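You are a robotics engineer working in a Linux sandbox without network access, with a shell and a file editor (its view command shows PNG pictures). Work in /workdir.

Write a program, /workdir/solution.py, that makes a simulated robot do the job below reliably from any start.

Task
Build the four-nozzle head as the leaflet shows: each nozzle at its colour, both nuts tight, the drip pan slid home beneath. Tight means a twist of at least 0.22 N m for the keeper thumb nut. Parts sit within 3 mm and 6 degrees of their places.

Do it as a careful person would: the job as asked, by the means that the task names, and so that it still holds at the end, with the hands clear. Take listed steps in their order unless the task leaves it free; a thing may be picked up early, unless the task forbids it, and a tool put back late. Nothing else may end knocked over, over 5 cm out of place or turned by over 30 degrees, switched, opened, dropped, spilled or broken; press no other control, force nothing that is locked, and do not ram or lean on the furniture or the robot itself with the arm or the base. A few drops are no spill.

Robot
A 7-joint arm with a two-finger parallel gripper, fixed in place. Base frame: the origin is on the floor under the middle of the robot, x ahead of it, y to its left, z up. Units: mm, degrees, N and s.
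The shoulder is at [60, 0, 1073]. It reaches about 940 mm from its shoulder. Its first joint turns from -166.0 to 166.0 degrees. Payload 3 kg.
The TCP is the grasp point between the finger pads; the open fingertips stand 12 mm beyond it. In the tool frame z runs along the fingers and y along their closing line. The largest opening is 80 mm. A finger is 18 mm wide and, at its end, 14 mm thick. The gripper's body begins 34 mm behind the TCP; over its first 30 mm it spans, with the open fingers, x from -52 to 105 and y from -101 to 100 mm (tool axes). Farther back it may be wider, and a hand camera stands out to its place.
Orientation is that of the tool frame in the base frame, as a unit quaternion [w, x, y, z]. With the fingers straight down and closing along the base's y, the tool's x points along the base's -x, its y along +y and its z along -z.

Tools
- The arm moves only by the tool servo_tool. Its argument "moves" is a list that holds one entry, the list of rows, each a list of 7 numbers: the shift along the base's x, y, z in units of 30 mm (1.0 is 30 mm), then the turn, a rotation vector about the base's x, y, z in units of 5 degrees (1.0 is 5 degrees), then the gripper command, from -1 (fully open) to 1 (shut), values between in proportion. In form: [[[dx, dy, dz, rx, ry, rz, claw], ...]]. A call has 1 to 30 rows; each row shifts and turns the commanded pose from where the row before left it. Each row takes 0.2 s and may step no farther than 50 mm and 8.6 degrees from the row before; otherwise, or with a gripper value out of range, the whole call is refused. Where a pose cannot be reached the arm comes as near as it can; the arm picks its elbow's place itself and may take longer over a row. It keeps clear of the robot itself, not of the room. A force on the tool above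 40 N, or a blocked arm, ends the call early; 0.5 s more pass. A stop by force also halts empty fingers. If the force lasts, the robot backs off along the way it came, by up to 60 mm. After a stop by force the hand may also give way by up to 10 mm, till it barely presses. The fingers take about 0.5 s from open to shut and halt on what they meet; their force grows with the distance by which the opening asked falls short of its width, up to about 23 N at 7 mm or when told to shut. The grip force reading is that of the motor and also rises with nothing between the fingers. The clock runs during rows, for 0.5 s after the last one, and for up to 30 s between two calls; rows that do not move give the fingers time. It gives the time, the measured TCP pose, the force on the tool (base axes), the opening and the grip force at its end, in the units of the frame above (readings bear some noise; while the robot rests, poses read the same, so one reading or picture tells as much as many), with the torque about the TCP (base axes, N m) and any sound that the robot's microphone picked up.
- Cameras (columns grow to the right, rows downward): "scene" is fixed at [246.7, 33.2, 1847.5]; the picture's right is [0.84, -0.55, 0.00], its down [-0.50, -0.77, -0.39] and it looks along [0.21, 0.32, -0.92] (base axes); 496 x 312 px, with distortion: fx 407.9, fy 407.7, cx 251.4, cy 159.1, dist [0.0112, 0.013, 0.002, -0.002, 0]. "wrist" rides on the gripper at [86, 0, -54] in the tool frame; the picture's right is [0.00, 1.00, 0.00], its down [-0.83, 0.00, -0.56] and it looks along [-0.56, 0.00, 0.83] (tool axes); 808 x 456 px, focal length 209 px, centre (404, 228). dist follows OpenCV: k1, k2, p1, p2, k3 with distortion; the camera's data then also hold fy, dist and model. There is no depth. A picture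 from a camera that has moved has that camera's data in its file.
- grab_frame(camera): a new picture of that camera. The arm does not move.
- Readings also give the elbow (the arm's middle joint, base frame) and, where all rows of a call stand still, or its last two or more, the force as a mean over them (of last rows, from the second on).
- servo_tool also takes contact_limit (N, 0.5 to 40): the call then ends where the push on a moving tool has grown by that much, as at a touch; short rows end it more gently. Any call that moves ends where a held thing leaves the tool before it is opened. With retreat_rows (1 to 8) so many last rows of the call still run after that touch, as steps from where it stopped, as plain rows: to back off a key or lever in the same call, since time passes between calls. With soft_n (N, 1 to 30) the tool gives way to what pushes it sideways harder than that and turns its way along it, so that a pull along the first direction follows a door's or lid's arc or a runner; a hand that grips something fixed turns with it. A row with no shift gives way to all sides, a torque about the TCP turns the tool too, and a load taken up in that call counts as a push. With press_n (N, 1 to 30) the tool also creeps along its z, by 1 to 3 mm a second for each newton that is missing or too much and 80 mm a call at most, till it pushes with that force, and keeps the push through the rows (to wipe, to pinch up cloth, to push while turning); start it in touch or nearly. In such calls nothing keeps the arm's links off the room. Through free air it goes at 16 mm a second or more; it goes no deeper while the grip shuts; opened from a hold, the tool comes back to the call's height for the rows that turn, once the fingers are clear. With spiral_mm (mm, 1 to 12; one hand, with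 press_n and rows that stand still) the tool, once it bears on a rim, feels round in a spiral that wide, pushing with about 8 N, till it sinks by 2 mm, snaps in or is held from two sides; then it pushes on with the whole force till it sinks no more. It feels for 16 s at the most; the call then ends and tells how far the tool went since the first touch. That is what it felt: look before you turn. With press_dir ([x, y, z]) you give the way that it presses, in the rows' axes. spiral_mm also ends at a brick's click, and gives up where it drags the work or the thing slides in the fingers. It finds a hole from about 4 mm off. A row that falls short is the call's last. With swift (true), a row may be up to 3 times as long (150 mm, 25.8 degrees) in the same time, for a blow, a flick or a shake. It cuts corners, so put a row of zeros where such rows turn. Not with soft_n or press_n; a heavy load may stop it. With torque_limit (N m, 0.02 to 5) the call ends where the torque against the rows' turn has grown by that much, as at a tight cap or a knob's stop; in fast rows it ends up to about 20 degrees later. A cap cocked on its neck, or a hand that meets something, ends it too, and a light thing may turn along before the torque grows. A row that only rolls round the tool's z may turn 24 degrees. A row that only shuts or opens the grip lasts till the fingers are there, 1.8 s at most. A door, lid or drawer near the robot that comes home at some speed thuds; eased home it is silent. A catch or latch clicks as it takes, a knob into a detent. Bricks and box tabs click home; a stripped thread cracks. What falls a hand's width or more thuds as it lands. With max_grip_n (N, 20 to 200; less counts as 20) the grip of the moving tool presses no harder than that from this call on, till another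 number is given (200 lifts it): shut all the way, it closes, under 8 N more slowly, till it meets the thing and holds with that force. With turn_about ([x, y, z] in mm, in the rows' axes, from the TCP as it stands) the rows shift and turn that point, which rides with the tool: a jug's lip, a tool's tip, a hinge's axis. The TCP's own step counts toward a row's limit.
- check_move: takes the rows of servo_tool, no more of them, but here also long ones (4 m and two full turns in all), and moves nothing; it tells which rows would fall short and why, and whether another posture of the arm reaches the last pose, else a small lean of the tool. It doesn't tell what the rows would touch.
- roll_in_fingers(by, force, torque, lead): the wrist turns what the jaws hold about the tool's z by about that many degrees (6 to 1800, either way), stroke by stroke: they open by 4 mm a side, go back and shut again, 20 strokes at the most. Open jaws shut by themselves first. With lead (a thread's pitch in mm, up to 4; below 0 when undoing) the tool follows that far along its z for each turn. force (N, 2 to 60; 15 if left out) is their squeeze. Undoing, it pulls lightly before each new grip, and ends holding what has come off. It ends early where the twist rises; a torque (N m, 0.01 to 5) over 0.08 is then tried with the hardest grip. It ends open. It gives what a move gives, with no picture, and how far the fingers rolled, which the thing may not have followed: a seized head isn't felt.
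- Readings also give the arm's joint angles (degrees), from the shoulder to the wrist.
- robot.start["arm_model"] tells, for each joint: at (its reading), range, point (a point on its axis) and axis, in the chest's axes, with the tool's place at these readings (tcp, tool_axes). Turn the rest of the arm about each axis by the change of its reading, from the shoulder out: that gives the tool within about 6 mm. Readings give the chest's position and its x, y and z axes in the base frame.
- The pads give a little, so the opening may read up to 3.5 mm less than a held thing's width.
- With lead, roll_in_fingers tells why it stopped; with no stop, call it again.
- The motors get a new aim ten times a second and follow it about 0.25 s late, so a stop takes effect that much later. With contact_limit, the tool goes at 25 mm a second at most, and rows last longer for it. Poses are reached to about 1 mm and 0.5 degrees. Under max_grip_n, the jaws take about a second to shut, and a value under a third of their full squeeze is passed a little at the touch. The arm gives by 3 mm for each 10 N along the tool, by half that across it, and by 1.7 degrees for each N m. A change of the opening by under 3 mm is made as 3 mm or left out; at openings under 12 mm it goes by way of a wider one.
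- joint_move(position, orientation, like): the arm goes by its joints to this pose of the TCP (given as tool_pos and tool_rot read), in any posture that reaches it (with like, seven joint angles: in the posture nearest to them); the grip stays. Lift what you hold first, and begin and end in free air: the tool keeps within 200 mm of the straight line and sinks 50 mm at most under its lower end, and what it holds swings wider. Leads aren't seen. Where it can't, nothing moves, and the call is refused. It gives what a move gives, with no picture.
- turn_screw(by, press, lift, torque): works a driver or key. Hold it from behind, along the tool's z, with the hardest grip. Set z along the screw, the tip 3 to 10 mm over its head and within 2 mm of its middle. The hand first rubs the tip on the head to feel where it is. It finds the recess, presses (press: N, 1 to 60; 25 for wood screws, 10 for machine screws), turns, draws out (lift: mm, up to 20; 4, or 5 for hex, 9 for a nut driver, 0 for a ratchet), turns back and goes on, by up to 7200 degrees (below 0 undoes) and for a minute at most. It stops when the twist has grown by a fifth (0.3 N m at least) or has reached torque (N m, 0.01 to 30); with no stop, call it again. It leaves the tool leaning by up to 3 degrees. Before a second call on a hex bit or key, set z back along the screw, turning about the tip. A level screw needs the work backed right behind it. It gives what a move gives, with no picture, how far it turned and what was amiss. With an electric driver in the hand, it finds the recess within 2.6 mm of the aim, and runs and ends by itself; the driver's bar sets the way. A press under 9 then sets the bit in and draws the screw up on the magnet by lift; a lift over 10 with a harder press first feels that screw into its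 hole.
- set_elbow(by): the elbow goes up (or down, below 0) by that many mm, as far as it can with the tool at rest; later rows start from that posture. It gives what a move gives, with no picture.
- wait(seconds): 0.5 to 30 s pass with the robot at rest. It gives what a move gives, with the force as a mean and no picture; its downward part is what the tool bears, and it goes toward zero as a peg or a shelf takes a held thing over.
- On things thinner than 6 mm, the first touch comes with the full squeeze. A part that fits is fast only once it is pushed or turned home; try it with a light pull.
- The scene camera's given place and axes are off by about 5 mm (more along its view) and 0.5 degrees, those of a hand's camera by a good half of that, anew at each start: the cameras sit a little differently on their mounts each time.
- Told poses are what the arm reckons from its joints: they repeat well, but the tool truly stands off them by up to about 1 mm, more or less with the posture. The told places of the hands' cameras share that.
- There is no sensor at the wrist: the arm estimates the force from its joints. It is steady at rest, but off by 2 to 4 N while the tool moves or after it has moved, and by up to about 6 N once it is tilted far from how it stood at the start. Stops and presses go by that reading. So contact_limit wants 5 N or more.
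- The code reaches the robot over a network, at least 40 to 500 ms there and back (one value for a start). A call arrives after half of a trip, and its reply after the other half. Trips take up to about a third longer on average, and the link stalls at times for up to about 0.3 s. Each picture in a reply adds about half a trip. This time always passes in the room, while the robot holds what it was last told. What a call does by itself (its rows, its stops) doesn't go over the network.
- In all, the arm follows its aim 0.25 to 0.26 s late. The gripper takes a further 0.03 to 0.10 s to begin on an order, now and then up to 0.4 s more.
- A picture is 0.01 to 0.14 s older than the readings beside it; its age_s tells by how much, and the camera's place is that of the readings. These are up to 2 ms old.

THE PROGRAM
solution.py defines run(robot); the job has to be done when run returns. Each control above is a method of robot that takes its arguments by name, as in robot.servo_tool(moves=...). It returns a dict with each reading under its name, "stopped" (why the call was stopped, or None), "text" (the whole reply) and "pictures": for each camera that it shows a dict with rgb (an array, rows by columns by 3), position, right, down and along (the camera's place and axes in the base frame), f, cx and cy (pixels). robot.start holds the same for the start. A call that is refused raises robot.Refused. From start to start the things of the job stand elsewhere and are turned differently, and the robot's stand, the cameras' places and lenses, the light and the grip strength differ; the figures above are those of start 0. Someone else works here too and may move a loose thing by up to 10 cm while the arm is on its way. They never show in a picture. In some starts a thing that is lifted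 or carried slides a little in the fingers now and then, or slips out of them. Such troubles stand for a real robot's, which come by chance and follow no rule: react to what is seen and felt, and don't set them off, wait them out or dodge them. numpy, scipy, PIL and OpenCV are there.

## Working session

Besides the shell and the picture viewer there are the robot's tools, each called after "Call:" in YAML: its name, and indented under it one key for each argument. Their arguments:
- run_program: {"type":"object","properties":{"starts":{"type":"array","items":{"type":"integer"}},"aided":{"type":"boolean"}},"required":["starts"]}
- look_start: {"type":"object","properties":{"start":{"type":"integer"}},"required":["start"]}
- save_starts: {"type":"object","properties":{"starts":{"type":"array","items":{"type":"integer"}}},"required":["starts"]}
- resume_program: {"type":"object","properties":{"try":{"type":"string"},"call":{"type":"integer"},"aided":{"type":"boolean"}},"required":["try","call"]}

Start 0 reads:
t: 0.0
tool_pos: [126.0, 373.1, 1063.7]
tool_rot: [-0.001, 0.001, 1.0, 0.0]
force: [0.0, 0.0, 0.0]
wrist_torque: [0.0, 0.0, 0.0]
opening: 80.2
grip_force: 0.2
joint angles: [79.0, -29.5, 0.9, 149.1, 0.6, 60.4, 79.6]
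elbow: [42.9, -82.0, 1389.0]
chest position: [-0.0, 0.0, 1073.1]
chest axes: [[1.0, 0.0, 0.0], [0.0, 1.0, 0.0], [0.0, 0.0, 1.0]]
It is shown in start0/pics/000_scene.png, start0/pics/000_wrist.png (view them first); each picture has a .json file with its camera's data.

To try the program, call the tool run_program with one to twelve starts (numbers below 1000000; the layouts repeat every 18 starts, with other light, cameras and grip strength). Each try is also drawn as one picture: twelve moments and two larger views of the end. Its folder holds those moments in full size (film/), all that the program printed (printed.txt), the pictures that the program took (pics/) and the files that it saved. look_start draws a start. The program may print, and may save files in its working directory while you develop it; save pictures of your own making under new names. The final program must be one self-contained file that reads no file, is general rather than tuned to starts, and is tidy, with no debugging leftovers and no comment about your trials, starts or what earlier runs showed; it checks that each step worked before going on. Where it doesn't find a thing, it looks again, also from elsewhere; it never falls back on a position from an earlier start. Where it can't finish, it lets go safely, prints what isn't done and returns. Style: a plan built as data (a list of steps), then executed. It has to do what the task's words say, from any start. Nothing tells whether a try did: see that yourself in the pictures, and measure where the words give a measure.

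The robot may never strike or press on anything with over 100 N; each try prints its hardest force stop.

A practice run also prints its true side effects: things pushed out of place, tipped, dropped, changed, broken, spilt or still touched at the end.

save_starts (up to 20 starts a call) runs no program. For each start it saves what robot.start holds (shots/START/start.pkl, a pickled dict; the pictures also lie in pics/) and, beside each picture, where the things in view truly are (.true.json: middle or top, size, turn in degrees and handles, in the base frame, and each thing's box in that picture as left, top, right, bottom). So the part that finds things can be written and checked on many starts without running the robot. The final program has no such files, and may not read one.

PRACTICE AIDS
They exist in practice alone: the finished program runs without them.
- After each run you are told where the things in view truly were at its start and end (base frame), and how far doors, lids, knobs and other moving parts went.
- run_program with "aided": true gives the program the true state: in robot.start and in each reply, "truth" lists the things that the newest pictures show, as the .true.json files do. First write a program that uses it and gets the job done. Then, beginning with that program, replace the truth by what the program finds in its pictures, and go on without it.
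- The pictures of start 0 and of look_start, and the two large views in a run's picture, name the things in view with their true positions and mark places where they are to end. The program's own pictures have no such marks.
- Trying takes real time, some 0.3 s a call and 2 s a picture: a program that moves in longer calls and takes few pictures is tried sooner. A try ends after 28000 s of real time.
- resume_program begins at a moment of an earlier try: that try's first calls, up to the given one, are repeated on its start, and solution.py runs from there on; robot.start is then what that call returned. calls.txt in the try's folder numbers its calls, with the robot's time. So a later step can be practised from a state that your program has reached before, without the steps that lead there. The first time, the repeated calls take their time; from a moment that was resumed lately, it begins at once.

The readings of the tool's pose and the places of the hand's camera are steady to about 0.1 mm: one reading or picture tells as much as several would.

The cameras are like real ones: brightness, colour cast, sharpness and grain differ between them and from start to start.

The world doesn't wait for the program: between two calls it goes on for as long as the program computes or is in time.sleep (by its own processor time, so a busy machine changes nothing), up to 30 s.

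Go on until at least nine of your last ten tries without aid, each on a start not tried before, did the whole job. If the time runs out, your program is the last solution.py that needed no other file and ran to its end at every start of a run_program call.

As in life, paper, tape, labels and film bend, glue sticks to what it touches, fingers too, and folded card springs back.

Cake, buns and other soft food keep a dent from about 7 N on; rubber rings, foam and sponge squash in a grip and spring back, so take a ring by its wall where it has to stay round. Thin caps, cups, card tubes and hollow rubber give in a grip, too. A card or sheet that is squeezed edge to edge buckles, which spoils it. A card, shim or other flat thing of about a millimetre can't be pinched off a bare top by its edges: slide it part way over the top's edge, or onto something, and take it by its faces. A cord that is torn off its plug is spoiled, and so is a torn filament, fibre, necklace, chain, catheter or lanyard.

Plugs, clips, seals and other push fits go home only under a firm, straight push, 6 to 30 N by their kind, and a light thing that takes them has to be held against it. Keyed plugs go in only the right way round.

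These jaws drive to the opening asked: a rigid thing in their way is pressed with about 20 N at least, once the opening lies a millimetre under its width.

```bash
cd /workdir; ls -laR . | head -50; cat start0/pics/*.json; nproc; python3 -c "import cv2, scipy, numpy; print(cv2.__version__, scipy.__version__, numpy.__version__)"
```

```text
.:
total 16
drwxr-xr-x  4 agent agent 4096 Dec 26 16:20 .
drwxr-xr-x 22 root  root  4096 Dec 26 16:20 ..
drwxr-xr-x  2 agent agent 4096 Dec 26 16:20 pics
drwxr-xr-x  3 agent agent 4096 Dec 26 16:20 start0

./pics:
total 8
drwxr-xr-x 2 agent agent 4096 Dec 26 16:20 .
drwxr-xr-x 4 agent agent 4096 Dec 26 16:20 ..

./start0:
total 12
drwxr-xr-x 3 agent agent 4096 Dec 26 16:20 .
drwxr-xr-x 4 agent agent 4096 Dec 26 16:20 ..
drwxr-xr-x 2 agent agent 4096 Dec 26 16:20 pics

./start0/pics:
total 800
drwxr-xr-x 2 agent agent   4096 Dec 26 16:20 .
drwxr-xr-x 3 agent agent   4096 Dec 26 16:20 ..
-rw-r--r-- 1 agent agent    270 Jan  1  1970 000_scene.json
-rw-r--r-- 1 agent agent 238626 Jan  1  1970 000_scene.png
-rw-r--r-- 1 agent agent    194 Jan  1  1970 000_wrist.json
-rw-r--r-- 1 agent agent 558310 Jan  1  1970 000_wrist.png
{"position": [246.7, 33.2, 1847.5], "right": [0.8379, -0.5458, 0.0], "down": [-0.5031, -0.7725, -0.3875], "along": [0.2115, 0.3247, -0.9219], "f": 407.9, "cx": 251.4, "cy": 159.1, "fy": 407.7, "dist": [0.0112, 0.013, 0.002, -0.002, 0], "model": "radial", "age_s": 0.037}{"position": [39.7, 373.1, 1117.7], "right": [0.0015, 1.0, -0.0015], "down": [0.8284, -0.0004, 0.5601], "along": [0.5601, -0.0021, -0.8284], "f": 209.2, "cx": 404.0, "cy": 228.0, "age_s": 0.045}2
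4.12.0 1.16.1 2.3.5
```

View /workdir/start0/pics/000_scene.png

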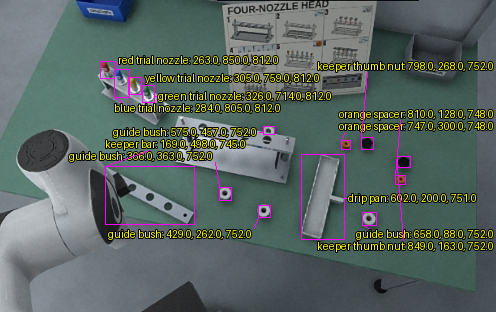

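View /workdir/start0/pics/000_wrist.png

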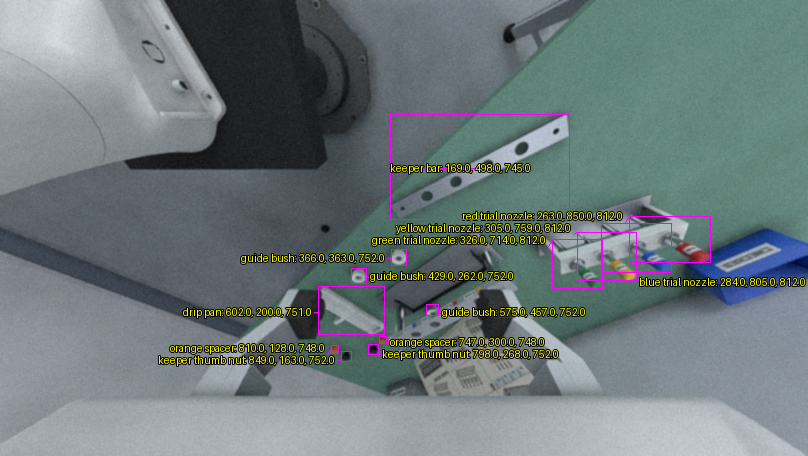

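Call:
save_starts:
  starts: [0,1,2,3,4,5,6,7,8,9,10,11,12,13,14,15,16,17]

```text
shots/0: start.pkl, pics/000_scene.true.json, pics/000_wrist.true.json
shots/1: start.pkl, pics/000_scene.true.json, pics/000_wrist.true.json
shots/2: start.pkl, pics/000_scene.true.json, pics/000_wrist.true.json
shots/3: start.pkl, pics/000_scene.true.json, pics/000_wrist.true.json
shots/4: start.pkl, pics/000_scene.true.json, pics/000_wrist.true.json
shots/5: start.pkl, pics/000_scene.true.json, pics/000_wrist.true.json
shots/6: start.pkl, pics/000_scene.true.json, pics/000_wrist.true.json
shots/7: start.pkl, pics/000_scene.true.json, pics/000_wrist.true.json
shots/8: start.pkl, pics/000_scene.true.json, pics/000_wrist.true.json
shots/9: start.pkl, pics/000_scene.true.json, pics/000_wrist.true.json
shots/10: start.pkl, pics/000_scene.true.json, pics/000_wrist.true.json
shots/11: start.pkl, pics/000_scene.true.json, pics/000_wrist.true.json
shots/12: start.pkl, pics/000_scene.true.json, pics/000_wrist.true.json
shots/13: start.pkl, pics/000_scene.true.json, pics/000_wrist.true.json
shots/14: start.pkl, pics/000_scene.true.json, pics/000_wrist.true.json
shots/15: start.pkl, pics/000_scene.true.json, pics/000_wrist.true.json
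shots/16: start.pkl, pics/000_scene.true.json, pics/000_wrist.true.json
shots/17: start.pkl, pics/000_scene.true.json, pics/000_wrist.true.json
```

Call:
look_start:
  start: 1

```text
t: 0.0
tool_pos: [415.6, -218.6, 1124.8]
tool_rot: [0.0, 0.0, 1.0, 0.0]
force: [0.0, 0.0, 0.0]
wrist_torque: [0.0, 0.0, 0.0]
opening: 80.0
grip_force: 0.0
joint angles: [-12.0, -26.1, -17.1, 136.1, -8.0, 69.2, -24.7]
elbow: [-11.9, -10.2, 1391.1]
chest position: [0.0, -0.1, 1073.0]
chest axes: [[1.0, -0.0002, 0.0], [0.0002, 1.0, 0.0], [0.0, 0.0, 1.0]]
pictures: runs/002_start1/pics/000_scene.png, runs/002_start1/pics/000_wrist.png
```

```bash
cd /workdir; ls shots/0 shots/0/pics; cat shots/0/pics/000_scene.true.json; echo; python3 -c "
import pickle
d=pickle.load(open('shots/0/start.pkl','rb'))
for k,v in d.items():
    if k=='pictures':
        for c,p in v.items(): print(c,{a:(b.shape if a=='rgb' else b) for a,b in p.items()})
    else: print(k,repr(v))
"
```

```text
shots/0:
pics
start.pkl

shots/0/pics:
000_scene.json
000_scene.png
000_scene.true.json
000_wrist.json
000_wrist.png
000_wrist.true.json
{"time_s": 0.0, "things": [{"name": "drip pan", "centre": [602.0, 200.0, 751.0], "size": [240.0, 92.0, 22.0], "yaw": 40.0, "tilt": 0, "foot_top_z": [740.0, 762.0], "box": [301, 154, 344, 239]}, {"name": "guide bush", "centre": [658.0, 88.0, 752.0], "size": [34.0, 34.0, 24.0], "yaw": -140.0, "tilt": 0, "foot_top_z": [740.0, 764.0], "box": [362, 212, 376, 225]}, {"name": "yellow trial nozzle", "centre": [305.0, 759.0, 812.0], "size": [28.0, 28.0, 128.0], "yaw": -65.0, "tilt": 0, "foot_top_z": [748.0, 876.0], "box": [128, 77, 141, 94]}, {"name": "guide bush", "centre": [366.0, 363.0, 752.0], "size": [34.0, 34.0, 24.0], "yaw": 90.0, "tilt": 0, "foot_top_z": [740.0, 764.0], "box": [219, 187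, 231, 200]}, {"name": "red trial nozzle", "centre": [263.0, 850.0, 812.0], "size": [28.0, 28.0, 128.0], "yaw": -65.0, "tilt": 0, "foot_top_z": [748.0, 876.0], "box": [100, 61, 114, 78]}, {"name": "guide bush", "centre": [429.0, 262.0, 752.0], "size": [34.0, 34.0, 24.0], "yaw": -101.0, "tilt": 0, "foot_top_z": [740.0, 764.0], "box": [258, 205, 270, 217]}, {"name": "green trial nozzle", "centre": [326.0, 714.0, 812.0], "size": [28.0, 28.0, 128.0], "yaw": -65.0, "tilt": 0, "foot_top_z": [748.0, 876.0], "box": [142, 85, 154, 102]}, {"name": "guide bush", "centre": [575.0, 457.0, 752.0], "size": [34.0, 34.0, 24.0], "yaw": -26.0, "tilt": 0, "foot_top_z": [740.0, 764.0], "box": [263, 126, 274, 134]}, {"name": "blue trial nozzle", "centre": [284.0, 805.0, 812.0], "size": [28.0, 28.0, 128.0], "yaw": -65.0, "tilt": 0, "foot_top_z": [748.0, 876.0], "box": [114, 69, 129, 97]}, {"name": "keeper bar", "centre": [169.0, 498.0, 745.0], "size": [326.0, 36.0, 10.0], "yaw": -60.0, "tilt": 0, "foot_top_z": [740.0, 750.0], "box": [105, 166, 194, 224]}, {"name": "orange spacer", "centre": [747.0, 300.0, 748.0], "size": [22.0, 22.0, 15.0], "yaw": -65.0, "tilt": 0, "foot_top_z": [740.0, 755.0], "box": [341, 140, 350, 149]}, {"name": "orange spacer", "centre": [810.0, 128.0, 748.0], "size": [22.0, 22.0, 15.0], "yaw": -105.0, "tilt": 0, "foot_top_z": [740.0, 755.0], "box": [395, 175, 405, 184]}, {"name": "keeper thumb nut", "centre": [798.0, 268.0, 752.0], "size": [34.0, 34.0, 24.0], "yaw": -14.0, "tilt": 0, "foot_top_z": [740.0, 764.0], "box": [361, 137, 373, 149]}, {"name": "keeper thumb nut", "centre": [849.0, 163.0, 752.0], "size": [34.0, 34.0, 24.0], "yaw": -136.0, "tilt": 0, "foot_top_z": [740.0, 764.0], "box": [397, 156, 410, 167]}]}
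stopped None
text 't: 0.0\ntool_pos: [126.0, 373.1, 1063.7]\ntool_rot: [-0.001, 0.001, 1.0, 0.0]\nforce: [0.0, 0.0, 0.0]\nwrist_torque: [0.0, 0.0, 0.0]\nopening: 80.2\ngrip_force: 0.2\njoint angles: [79.0, -29.5, 0.9, 149.1, 0.6, 60.4, 79.6]\nelbow: [42.9, -82.0, 1389.0]\nchest position: [-0.0, 0.0, 1073.1]\nchest axes: [[1.0, 0.0, 0.0], [0.0, 1.0, 0.0], [0.0, 0.0, 1.0]]'
t 0.0
tool_pos [126.0, 373.1, 1063.7]
tool_rot [-0.001, 0.001, 1.0, 0.0]
force [0.0, 0.0, 0.0]
wrist_torque [0.0, 0.0, 0.0]
opening 80.2
grip_force 0.2
joint angles [79.0, -29.5, 0.9, 149.1, 0.6, 60.4, 79.6]
elbow [42.9, -82.0, 1389.0]
chest position [-0.0, 0.0, 1073.1]
chest axes [[1.0, 0.0, 0.0], [0.0, 1.0, 0.0], [0.0, 0.0, 1.0]]
scene {'position': array([ 246.7,   33.2, 1847.5]), 'right': array([ 0.8379, -0.5458,  0.    ]), 'down': array([-0.5031, -0.7725, -0.3875]), 'along': array([ 0.2115,  0.3247, -0.9219]), 'f': 407.9, 'cx': 251.4, 'cy': 159.1, 'fy': 407.7, 'dist': array([ 0.0112,  0.013 ,  0.002 , -0.002 ,  0.    ]), 'model': 'radial', 'age_s': 0.037, 'rgb': (312, 496, 3)}
wrist {'position': array([  39.7,  373.1, 1117.7]), 'right': array([ 0.0015,  1.    , -0.0015]), 'down': array([ 8.284e-01, -4.000e-04,  5.601e-01]), 'along': array([ 0.5601, -0.0021, -0.8284]), 'f': 209.2, 'cx': 404.0, 'cy': 228.0, 'age_s': 0.045, 'rgb': (456, 808, 3)}
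arm_model {'at': [78.99, -29.46, 0.89, 149.07, 0.62, 60.44, 79.57], 'range': [[-164.0, 164.0], [-99.0, 99.0], [-164.0, 164.0], [6.0, 174.0], [-164.0, 164.0], [-33.0, 179.0], [-209.0, 119.0]], 'point': [[60.0, 0.0, 0.0], [60.0, 0.0, 0.0], [30.3, -152.5, 275.1], [42.8, -81.8, 315.7], [110.2, 286.7, 197.7], [110.2, 286.7, 197.7], [126.1, 373.1, 90.6]], 'axis': [[0.0, 0.0, 1.0], [-0.9816, 0.1909, 0.0], [-0.0939, -0.4827, 0.8707], [-0.9841, 0.1776, -0.0077], [0.1581, 0.8549, -0.4941], [-0.9831, 0.1829, 0.0018], [-0.0019, -0.0006, -1.0]], 'slides': [False, False, False, False, False, False, False], 'tcp': [125.9, 373.1, -9.4], 'tool_axes': [[-1.0, 0.0018, 0.0019], [0.0018, 1.0, -0.0006], [-0.0019, -0.0006, -1.0]]}
```

View /workdir/runs/002_start1/pics/000_scene.png

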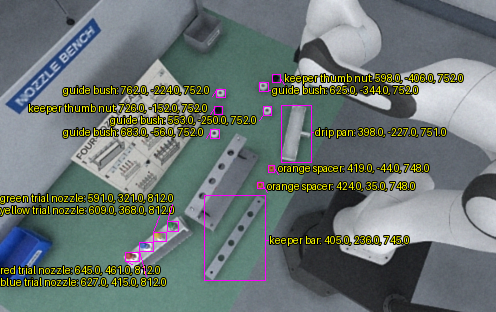

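View /workdir/runs/002_start1/pics/000_wrist.png

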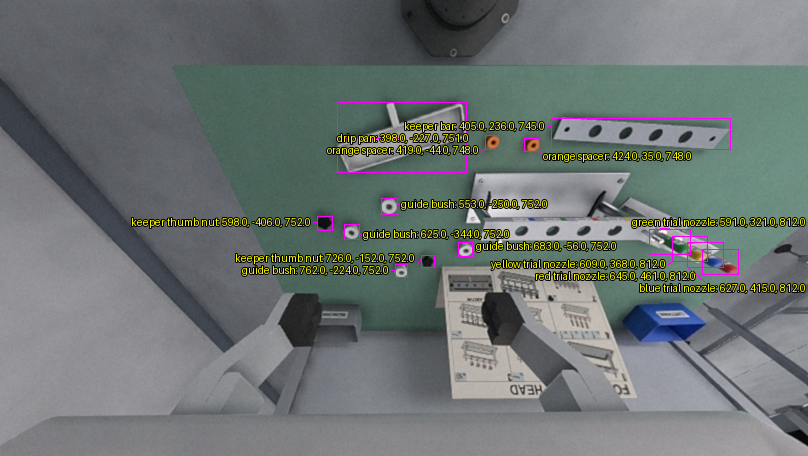

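```bash
cd /workdir; mkdir -p tmp; cat > tmp/mont.py <<'E'
import pickle, numpy as np, cv2
S=[pickle.load(open(f'shots/{i}/start.pkl','rb')) for i in range(18)]
for k in range(2):
    ims=[]
    for i in range(9*k,9*k+9):
        im=S[i]['scene']['rgb'][:,:,::-1].copy()
        im=cv2.resize(im,(620,390),interpolation=cv2.INTER_CUBIC)
        cv2.putText(im,str(i),(5,20),0,0.7,(0,255,255),2); ims.append(im)
    cv2.imwrite(f'tmp/m{k}.png',np.vstack([np.hstack(ims[3*r:3*r+3]) for r in range(3)]))
for i,s in enumerate(S):
    print(i,s['tool_pos'],s['tool_rot'],s['joint angles'],s['chest position'],s['arm_model']['point'][0], s['scene']['position'],s['scene']['f'],s['scene']['rgb'].shape,s['wrist']['f'],s['wrist']['rgb'].shape, s['wrist'].get('dist'))
E
python3 tmp/mont.py
```

```text
Traceback (most recent call last):
  File "/workdir/tmp/mont.py", line 6, in <module>
    im=S[i]['scene']['rgb'][:,:,::-1].copy()
       ~~~~^^^^^^^^^
KeyError: 'scene'
```

View /workdir/tmp/m0.png

```text
The path /workdir/tmp/m0.png does not exist. Please provide a valid path.
```

View /workdir/tmp/m1.png

```text
The path /workdir/tmp/m1.png does not exist. Please provide a valid path.
```

```bash
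cd /workdir; sed -i "s/\['scene'\]/['pictures']['scene']/g; s/\['wrist'\]/['pictures']['wrist']/g" tmp/mont.py; python3 tmp/mont.py
```

```text
0 [126.0, 373.1, 1063.7] [-0.001, 0.001, 1.0, 0.0] [79.0, -29.5, 0.9, 149.1, 0.6, 60.4, 79.6] [-0.0, 0.0, 1073.1] [60.0, 0.0, 0.0] [ 246.7   33.2 1847.5] 407.9 (312, 496, 3) 209.2 (456, 808, 3) None
1 [415.6, -218.6, 1124.8] [0.0, 0.0, 1.0, 0.0] [-12.0, -26.1, -17.1, 136.1, -8.0, 69.2, -24.7] [0.0, -0.1, 1073.0] [60.0, 0.0, 0.0] [ 286.3  320.  1848.5] 305.8 (312, 496, 3) 209.2 (456, 808, 3) None
2 [59.3, 381.8, 1121.3] [0.0, -0.002, 1.0, -0.001] [68.9, -33.3, 18.2, 141.7, 10.4, 70.6, 80.6] [-0.1, 0.0, 1072.8] [60.0, 0.0, 0.0] [ 134.2  139.8 1992.8] 402.9 (312, 496, 3) 209.2 (456, 808, 3) None
3 [406.4, 236.6, 1045.5] [0.0, 0.001, 1.0, 0.001] [33.9, -20.6, 0.4, 144.4, 0.3, 56.0, 34.2] [0.1, -0.1, 1073.2] [60.0, 0.0, 0.0] [ 374.1 -221.  2141.2] 420.5 (312, 496, 3) 209.2 (456, 808, 3) None
4 [499.7, -81.8, 1063.8] [-0.001, 0.001, 1.0, 0.001] [-9.0, -16.6, -1.5, 137.8, -0.4, 58.9, -10.1] [-0.1, -0.0, 1073.0] [60.0, 0.0, 0.0] [ 162.1 -215.  1876.6] 314.8 (312, 496, 3) 209.2 (456, 808, 3) None
5 [401.4, 87.1, 1145.3] [0.0, 0.001, 1.0, 0.0] [12.4, -37.7, 1.5, 142.9, 1.0, 74.7, 13.5] [-0.0, -0.0, 1072.9] [60.0, 0.0, 0.0] [-241.   669.3 1613.7] 298.7 (312, 496, 3) 209.2 (456, 808, 3) None
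6 [472.1, 111.5, 1043.9] [0.0, 0.0, 1.0, 0.0] [15.1, -19.0, 0.0, 143.2, 0.0, 55.8, 15.1] [-0.0, 0.2, 1073.0] [60.0, 0.0, 0.0] [ 313.   191.7 1902.8] 369.1 (312, 496, 3) 209.2 (456, 808, 3) None
7 [344.8, 341.2, 1057.3] [-0.001, 0.0, 1.0, 0.0] [54.2, -16.8, -3.9, 139.0, -1.2, 57.8, 51.2] [-0.0, -0.0, 1073.1] [60.0, 0.0, 0.0] [ 331.7  347.8 1933.2] 342.3 (312, 496, 3) 209.2 (456, 808, 3) None
8 [478.0, 260.9, 1072.9] [0.0, 0.0, 1.0, 0.0] [32.0, -9.3, 0.0, 129.0, 0.0, 60.4, 32.0] [-0.0, 0.2, 1072.9] [60.0, 0.0, 0.0] [ 528.   312.9 1855.4] 279.2 (312, 496, 3) 209.2 (456, 808, 3) None
9 [358.8, 198.9, 1149.2] [-0.001, -0.002, 1.0, -0.001] [31.3, -36.4, 1.9, 141.4, 1.2, 75.1, 32.3] [0.0, -0.1, 1073.2] [60.0, 0.0, 0.0] [ 435.8  -21.1 1914.3] 353.1 (312, 496, 3) 209.2 (456, 808, 3) None
10 [402.1, 83.0, 1112.0] [0.0, 0.0, 1.0, -0.001] [12.3, -37.0, 1.2, 147.3, 0.7, 69.8, 13.0] [0.0, -0.1, 1073.0] [60.0, 0.0, 0.0] [ -45.6  492.2 1920.1] 284.4 (312, 496, 3) 209.2 (456, 808, 3) None
11 [452.8, -251.5, 1044.6] [0.001, 0.0, 1.0, -0.001] [17.0, -18.1, -47.5, 135.9, -15.8, 57.4, -20.5] [-0.1, 0.1, 1073.0] [60.0, 0.0, 0.0] [ 243.7  261.  1881.8] 306.2 (312, 496, 3) 209.2 (456, 808, 3) None
12 [56.0, 465.4, 1109.8] [0.0, 0.0, 1.0, 0.0] [60.3, -17.9, 27.6, 129.9, 9.0, 66.4, 83.2] [0.2, -0.0, 1073.1] [60.0, 0.0, 0.0] [ 310.7 -100.3 1841.5] 288.5 (312, 496, 3) 209.2 (456, 808, 3) None
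13 [134.2, 387.5, 1047.9] [0.0, -0.001, 1.0, 0.0] [77.3, -25.4, 1.8, 148.2, 0.9, 57.2, 78.4] [-0.1, 0.1, 1073.0] [60.0, 0.0, 0.0] [  67.2  118.4 1892.2] 383.1 (312, 496, 3) 209.2 (456, 808, 3) None
14 [373.0, 310.1, 1088.1] [0.0, 0.0, 1.0, 0.0] [43.6, -19.2, 1.1, 136.6, 0.4, 62.6, 44.4] [0.1, -0.2, 1072.9] [60.0, 0.0, 0.0] [ 155.2  -34.8 2205. ] 420.5 (312, 496, 3) 209.2 (456, 808, 3) None
15 [443.2, -12.2, 1101.9] [0.0, -0.001, 1.0, 0.0] [-1.6, -30.5, -0.2, 144.2, -0.1, 66.4, -1.7] [-0.0, 0.1, 1073.0] [60.0, 0.0, 0.0] [ -70.5  -74.2 2207.5] 420.5 (312, 496, 3) 209.2 (456, 808, 3) None
16 [240.1, 479.8, 1130.6] [0.0, 0.0, 1.0, 0.0] [69.1, -8.3, 0.3, 119.2, 0.0, 69.1, 69.4] [0.0, -0.1, 1073.0] [60.0, 0.0, 0.0] [ 260.6 -255.1 1767. ] 359.5 (312, 496, 3) 209.2 (456, 808, 3) None
17 [286.1, 480.8, 1131.5] [0.001, 0.0, 1.0, 0.0] [64.8, -5.0, 0.0, 115.4, 0.0, 69.5, 64.8] [-0.0, -0.0, 1073.0] [60.0, 0.0, 0.0] [-145.   366.5 2143.3] 420.5 (312, 496, 3) 209.2 (456, 808, 3) None
```

View /workdir/tmp/m0.png

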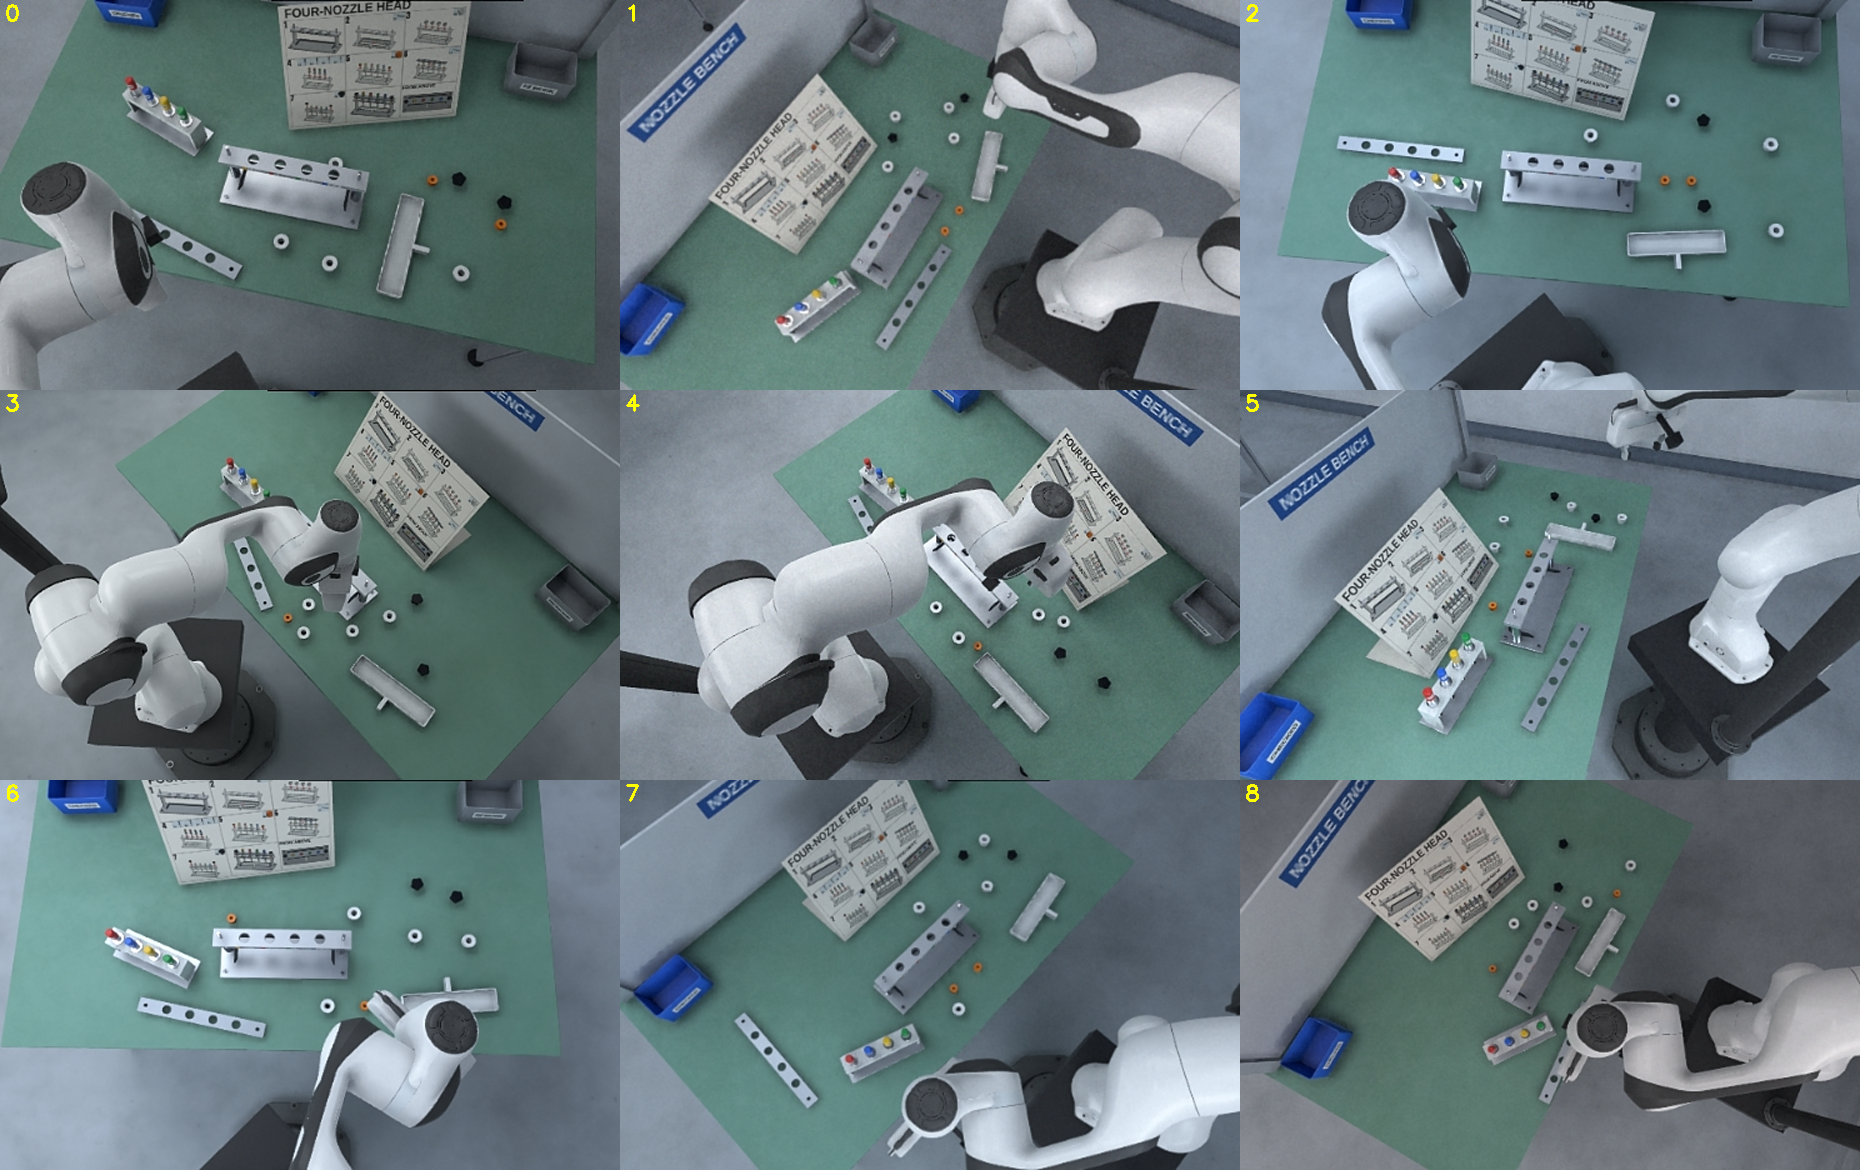

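View /workdir/tmp/m1.png

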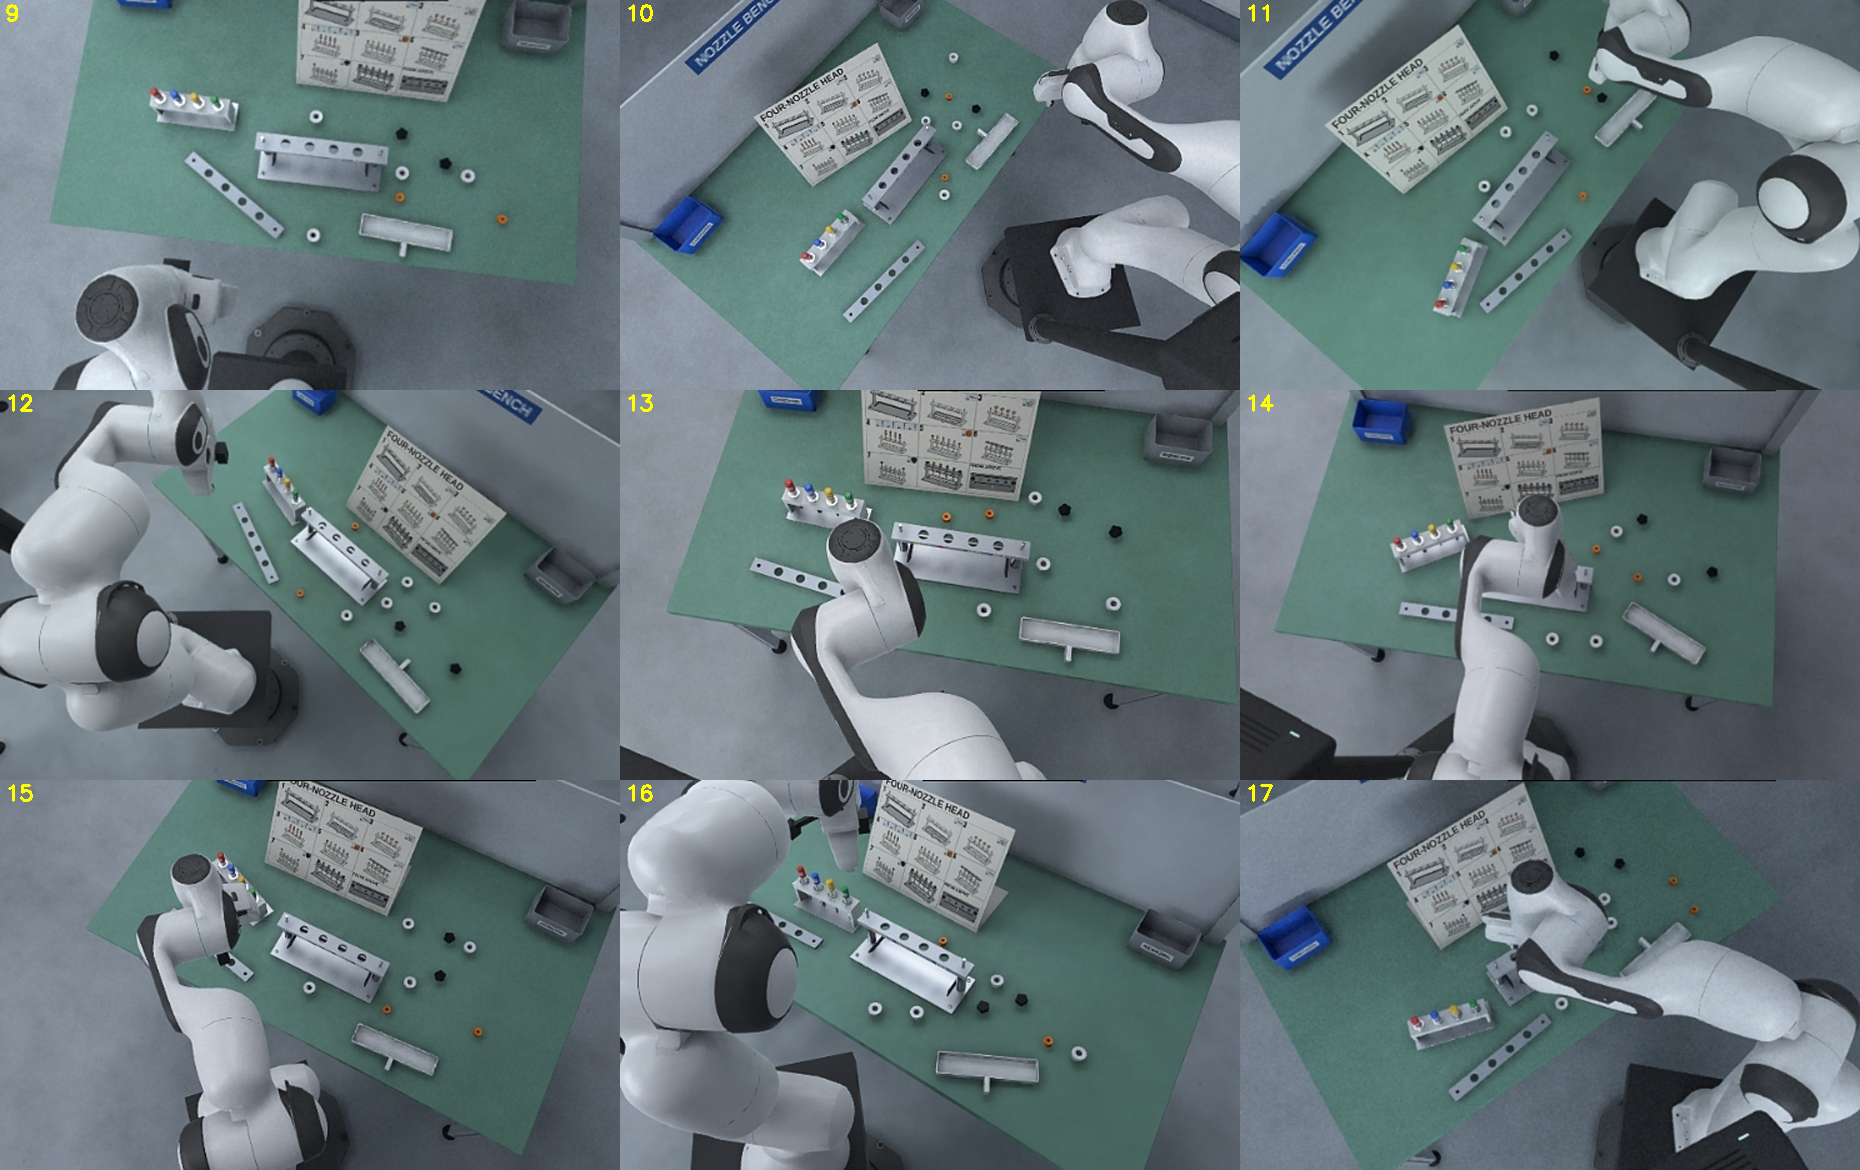

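```bash
cd /workdir; cat > tmp/tr.py <<'E'
import json, numpy as np
for i in range(18):
    T={}
    for c in ('scene','wrist'):
        for t in json.load(open(f'shots/{i}/pics/000_{c}.true.json'))['things']:
            T[(t['name'],tuple(t['centre']))]=t
    print(i, '; '.join(f"{k[0].replace('trial nozzle','').replace('keeper thumb ','').replace('guide ','').replace('orange ','')} {int(k[1][0])},{int(k[1][1])}"+(f"@{int(t['yaw'])}" if k[0] in('drip pan','keeper bar','red trial nozzle') else '')+(f" T{t['tilt']}" if t['tilt'] else '')+f" r{int(np.hypot(k[1][0]-60,k[1][1]))}" for k,t in sorted(T.items()) if not k[0].startswith(('blue','yellow'))), set(t['foot_top_z'][0] for t in T.values()))
E
python3 tmp/tr.py
```

```text
0 drip pan 602,200@40 r577; green  326,714 r761; bush 366,363 r474; bush 429,262 r452; bush 575,457 r688; bush 658,88 r604; keeper bar 169,498@-60 r509; nut 798,268 r785; nut 849,163 r805; spacer 747,300 r749; spacer 810,128 r760; red  263,850@-65 r873 {740.0, 748.0}
1 drip pan 398,-227@-73 r407; green  591,321 r620; bush 553,-250 r552; bush 625,-344 r661; bush 683,-56 r625; bush 762,-224 r736; keeper bar 405,236@-93 r417; nut 598,-406 r674; nut 726,-152 r683; spacer 419,-44 r361; spacer 424,35 r365; red  645,461@-111 r744 {740.0, 748.0}
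2 drip pan 477,85@-38 r425; green  166,530 r540; bush 507,445 r630; bush 696,-34 r636; bush 736,381 r775; bush 847,131 r797; keeper bar 110,733@134 r734; nut 604,124 r557; nut 761,290 r758; nozzle caddy 116,586 r588; spacer 576,235 r566; spacer 626,191 r597; red  67,642@-48 r642 {740.0, 748.0}
3 drip pan 570,24@-36 r510; green  215,551 r572; bush 338,182 r332; bush 348,264 r390; bush 472,194 r455; bush 573,240 r566; keeper bar 163,399@115 r412; nut 651,296 r660; nut 664,96 r611; spacer 292,225 r323; spacer 468,501 r646; red  103,650@-41 r651 {740.0, 748.0}
4 drip pan 340,-283@-89 r398; green  496,341 r553; bush 348,-80 r298; bush 359,31 r300; bush 571,-181 r542; bush 610,-243 r601; keeper bar 365,337@78 r454; nut 538,-300 r564; nut 569,-435 r669; leaflet 810,-62 r752; spacer 375,-132 r341; spacer 627,94 r574; red  480,490@-84 r645 {740.0, 748.0}
5 drip pan 587,123@44 r541; green  284,627 r665; bush 581,-41 r522; bush 655,418 r727; bush 726,84 r671; bush 769,337 r785; keeper bar 157,445@125 r455; nut 628,39 r569; nut 814,109 r761; spacer 432,515 r635; spacer 582,329 r617; red  190,744@-51 r755 {740.0, 748.0}
6 drip pan 682,88@140 r628; green  240,611 r636; bush 441,283 r474; bush 661,408 r726; bush 731,256 r718; bush 822,150 r776; keeper bar 194,484@-56 r502; nut 840,351 r855; nut 889,254 r867; spacer 423,624 r721; spacer 510,218 r500; red  184,750@-68 r760 {740.0, 748.0}
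7 drip pan 504,-310@-81 r541; green  523,257 r529; bush 480,98 r431; bush 678,-248 r665; bush 779,-52 r720; bush 795,-368 r821; keeper bar 749,541@177 r876; nut 696,-387 r744; nut 807,-281 r798; nozzle caddy 549,327 r588; spacer 525,-34 r466; spacer 531,61 r474; red  576,397@-111 r651 {740.0, 748.0}
8 drip pan 530,-50@-93 r472; green  584,284 r596; bush 580,-338 r620; bush 650,-152 r609; bush 803,-54 r744; bush 826,31 r766; keeper bar 483,313@-86 r526; nut 759,-152 r715; nut 820,-301 r817; nozzle caddy 628,345 r664; spacer 576,-230 r564; spacer 813,194 r777; red  672,406@-126 r734 {740.0, 748.0}
9 drip pan 516,-244@-94 r517; green  797,278 r787; bush 498,-4 r438; bush 690,-220 r667; bush 702,-394 r753; bush 818,26 r758; keeper bar 582,220@-123 r566; nut 730,-333 r748; nut 798,-210 r767; spacer 599,-495 r731; spacer 625,-221 r606; red  799,428@-91 r853 {740.0, 748.0}
10 drip pan 489,220@132 r482; green  246,733 r756; bush 300,408 r473; bush 550,324 r587; bush 583,431 r677; bush 835,290 r827; keeper bar 51,635@127 r635; nut 607,244 r598; nut 700,419 r764; spacer 363,396 r498; spacer 676,333 r700; red  143,843@-47 r847 {740.0, 748.0}
11 drip pan 369,-289@-96 r423; green  500,338 r554; bush 567,-405 r648; bush 594,162 r558; bush 634,-122 r586; bush 654,-14 r594; keeper bar 340,280@-101 r395; nut 483,-292 r513; nut 697,-320 r712; spacer 341,5 r281; spacer 539,-288 r558; red  454,481@-72 r621 {740.0, 748.0}
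12 drip pan 554,25@131 r494; green  247,567 r597; bush 406,193 r396; bush 533,233 r527; bush 604,303 r622; bush 682,217 r658; keeper bar 105,457@115 r459; nut 569,159 r533; nut 722,30 r662; nozzle caddy 207,630 r646; spacer 261,269 r335; spacer 447,512 r641; red  168,694@-58 r702 {740.0, 748.0}
13 drip pan 477,129@-45 r436; green  239,713 r735; bush 357,312 r430; bush 555,321 r589; bush 627,139 r583; bush 659,480 r767; keeper bar 51,628@126 r628; nut 701,407 r759; nut 768,282 r762; spacer 435,575 r686; spacer 534,516 r700; red  140,825@-49 r828 {740.0, 748.0}
14 drip pan 578,43@-70 r519; green  285,633 r671; bush 333,218 r349; bush 426,141 r392; bush 678,368 r719; bush 718,151 r675; keeper bar 155,436@-44 r446; nut 766,354 r789; nut 824,104 r771; spacer 598,361 r647; spacer 640,220 r620; red  139,670@-14 r674 {740.0, 748.0}
15 drip pan 102,-361@-131 r363; green  641,-119 r593; bush 284,-480 r529; bush 334,-687 r739; bush 355,-198 r355; bush 458,-540 r670; keeper bar 576,45@33 r517; nut 278,-571 r611; nut 381,-642 r717; nozzle caddy 711,-90 r657; spacer 92,-614 r614; spacer 229,-391 r425; red  780,-62@-158 r722 {740.0, 748.0}
16 drip pan 465,87@-18 r414; green  210,628 r645; bush 235,310 r355; bush 335,278 r391; bush 560,326 r596; bush 693,87 r638; keeper bar -8,667@137 r670; nut 504,259 r514; nut 607,259 r605; nozzle caddy 155,679 r685; spacer 452,490 r627; spacer 636,137 r592; red  100,730@-43 r731 {740.0, 748.0}
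17 drip pan 496,197@142 r478; green  218,641 r660; bush 290,424 r482; bush 558,323 r593; bush 622,467 r730; bush 633,353 r673; keeper bar 121,559@-40 r562; nut 763,325 r774; nut 781,450 r849; nozzle caddy 183,707 r717; spacer 647,86 r593; spacer 734,156 r691; red  149,774@-63 r779 {740.0, 748.0}
```

```bash
cd /workdir; cat shots/4/pics/000_*.true.json | python3 -c "
import sys,re
s=sys.stdin.read()
for m in re.findall(r'\{\"name\": \"(?:leaflet|nozzle caddy)[^}]*\}',s): print(m)"; grep -o '{"name": "nozzle caddy[^}]*}' shots/2/pics/*.true.json
cat > tmp/bp.py <<'E'
import pickle, numpy as np
d=pickle.load(open('shots/0/start.pkl','rb'))['pictures']['scene']
def bp(p,u,v,z):
    r=p['along']+p['right']*(u-p['cx'])/p['f']+p['down']*(v-p['cy'])/p['f']
    return p['position']+r*(z-p['position'][2])/r[2]
for u,v in [(290,130),(458,122),(220,202),(360,228)]:
    print(bp(d,u*.8,v*.8,740))
E
python3 tmp/bp.py
```

```text
{"name": "leaflet", "centre": [810.0, -62.0, 873.0], "size": [420.0, 193.0, 265.0], "yaw": -102.0, "tilt": 0, "foot_top_z": [740.0, 1005.0], "box": [307, 30, 438, 176]}
{"name": "leaflet", "centre": [810.0, -62.0, 873.0], "size": [420.0, 193.0, 265.0], "yaw": -102.0, "tilt": 0, "foot_top_z": [740.0, 1005.0], "box": [283, 229, 517, 381]}
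shots/2/pics/000_scene.true.json:{"name": "nozzle caddy", "centre": [116.0, 586.0, 780.0], "size": [216.0, 80.0, 80.0], "yaw": -48.0, "tilt": 0, "foot_top_z": [740.0, 820.0], "box": [118, 135, 194, 170]}
shots/2/pics/000_wrist.true.json:{"name": "nozzle caddy", "centre": [116.0, 586.0, 780.0], "size": [216.0, 80.0, 80.0], "yaw": -48.0, "tilt": 0, "foot_top_z": [740.0, 820.0], "box": [447, 115, 580, 222]}
[551.8750145  612.71791155 740.        ]
[918.25274713 401.6842028  740.        ]
[310.84322407 537.48512893 740.        ]
[549.3097115  304.90281716 740.        ]
```

```bash
cd /workdir; mkdir -p dev; cat > dev/lib0.py <<'E'
import numpy as np, cv2, pickle, json
from scipy.spatial.transform import Rotation as Rot
CAM_T=np.array([86.,0,-54])
def down(yaw, tilt=0.0):
    """yaw: heading the camera looks toward; tilt: fingers lean toward heading"""
    R0=np.array([[-1.,0,0],[0,1,0],[0,0,-1]])
    return Rot.from_euler('z',yaw,degrees=True).as_matrix()@Rot.from_euler('y',-tilt,degrees=True).as_matrix()@R0
def q2R(q): return Rot.from_quat([q[1],q[2],q[3],q[0]]).as_matrix()
class Arm:
    def __init__(s,robot):
        s.r=robot; s.last=robot.start; s.g=-1.0; s.n=0
    @property
    def p(s): return np.array(s.last['tool_pos'],float)
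    @property
    def R(s): return q2R(s.last['tool_rot'])
    def call(s,rows,**kw):
        s.last=s.r.servo_tool(moves=[[list(map(float,r)) for r in rows]],**kw)
        print('  ',s.last['text'].replace('\n',' | ')[:600])
        return s.last
    def go(s,p,R=None,g=None,step=45,rstep=8,still=0,**kw):
        if g is not None: s.g=g
        for _ in range(6):
            d=np.array(p,float)-s.p
            rv=np.zeros(3) if R is None else Rot.from_matrix(R@s.R.T).as_rotvec(degrees=True)
            n=int(max(1,np.ceil(np.linalg.norm(d)/step),np.ceil(np.linalg.norm(rv)/rstep)))
            row=[*(d/n/30),*(rv/n/5),s.g]
            m=min(n,30-still)
            r=s.call([row]*m+[[0]*6+[s.g]]*still,**kw)
            if m==n or r['stopped']: return r
    def grip(s,g,**kw):
        s.g=g; return s.call([[0]*6+[g]],**kw)
    def snap(s,name,cam='wrist'):
        r=s.r.grab_frame(camera=cam)
        pic=r['pictures'][cam]
        pickle.dump({'pic':pic,'tool_pos':s.last['tool_pos'],'tool_rot':s.last['tool_rot'],'truth':r.get('truth'),'opening':s.last['opening']},open(name+'.pkl','wb'))
        cv2.imwrite(name+'.png',pic['rgb'][:,:,::-1])
        return pic
E
cat > dev/e1.py <<'E'
def run(robot):
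    a=Arm(robot)
    print(robot.start.keys())
    c=np.array([735,507,740.]); e=np.array([.867,-.5,0]); b=np.array([.5,.867,0]); z=np.array([0,0,1.])
    up=b*np.cos(np.radians(63))+z*np.sin(np.radians(63)); n=-b*np.sin(np.radians(63))+z*np.cos(np.radians(63))
    R=down(60,40)
    r=a.go([400,350,1100],down(60,0)); print(r.keys(), r['pictures'].keys())
    a.snap('over')
    k=0
    for u,v,d in [(0,150,260),(-120,240,170),(0,240,170),(120,240,170),(120,150,170),(0,150,170),(-120,150,170),(-120,110,180),(0,110,180),(120,110,180)]:
        cam=c+e*u+up*v+n*d
        a.go(cam-R@CAM_T,R)
        a.snap(f'leaf{k}'); k+=1
    a.go([430,400,1100],down(45,0))
    f=np.array([450,450,740.]); b=np.array([.7,.714,0]); e=np.array([.714,-.7,0])
    for k,(u,v,h,t) in enumerate([(0,-60,250,-20),(0,-60,200,0),(0,-170,150,20),(-90,-170,130,25),(90,-170,130,25)]):
        a.go(f+e*u+b*v+z*h,down(45,t)); a.snap(f'frame{k}')
E
cat dev/lib0.py dev/e1.py > solution.py
```

```text
(no output)
```

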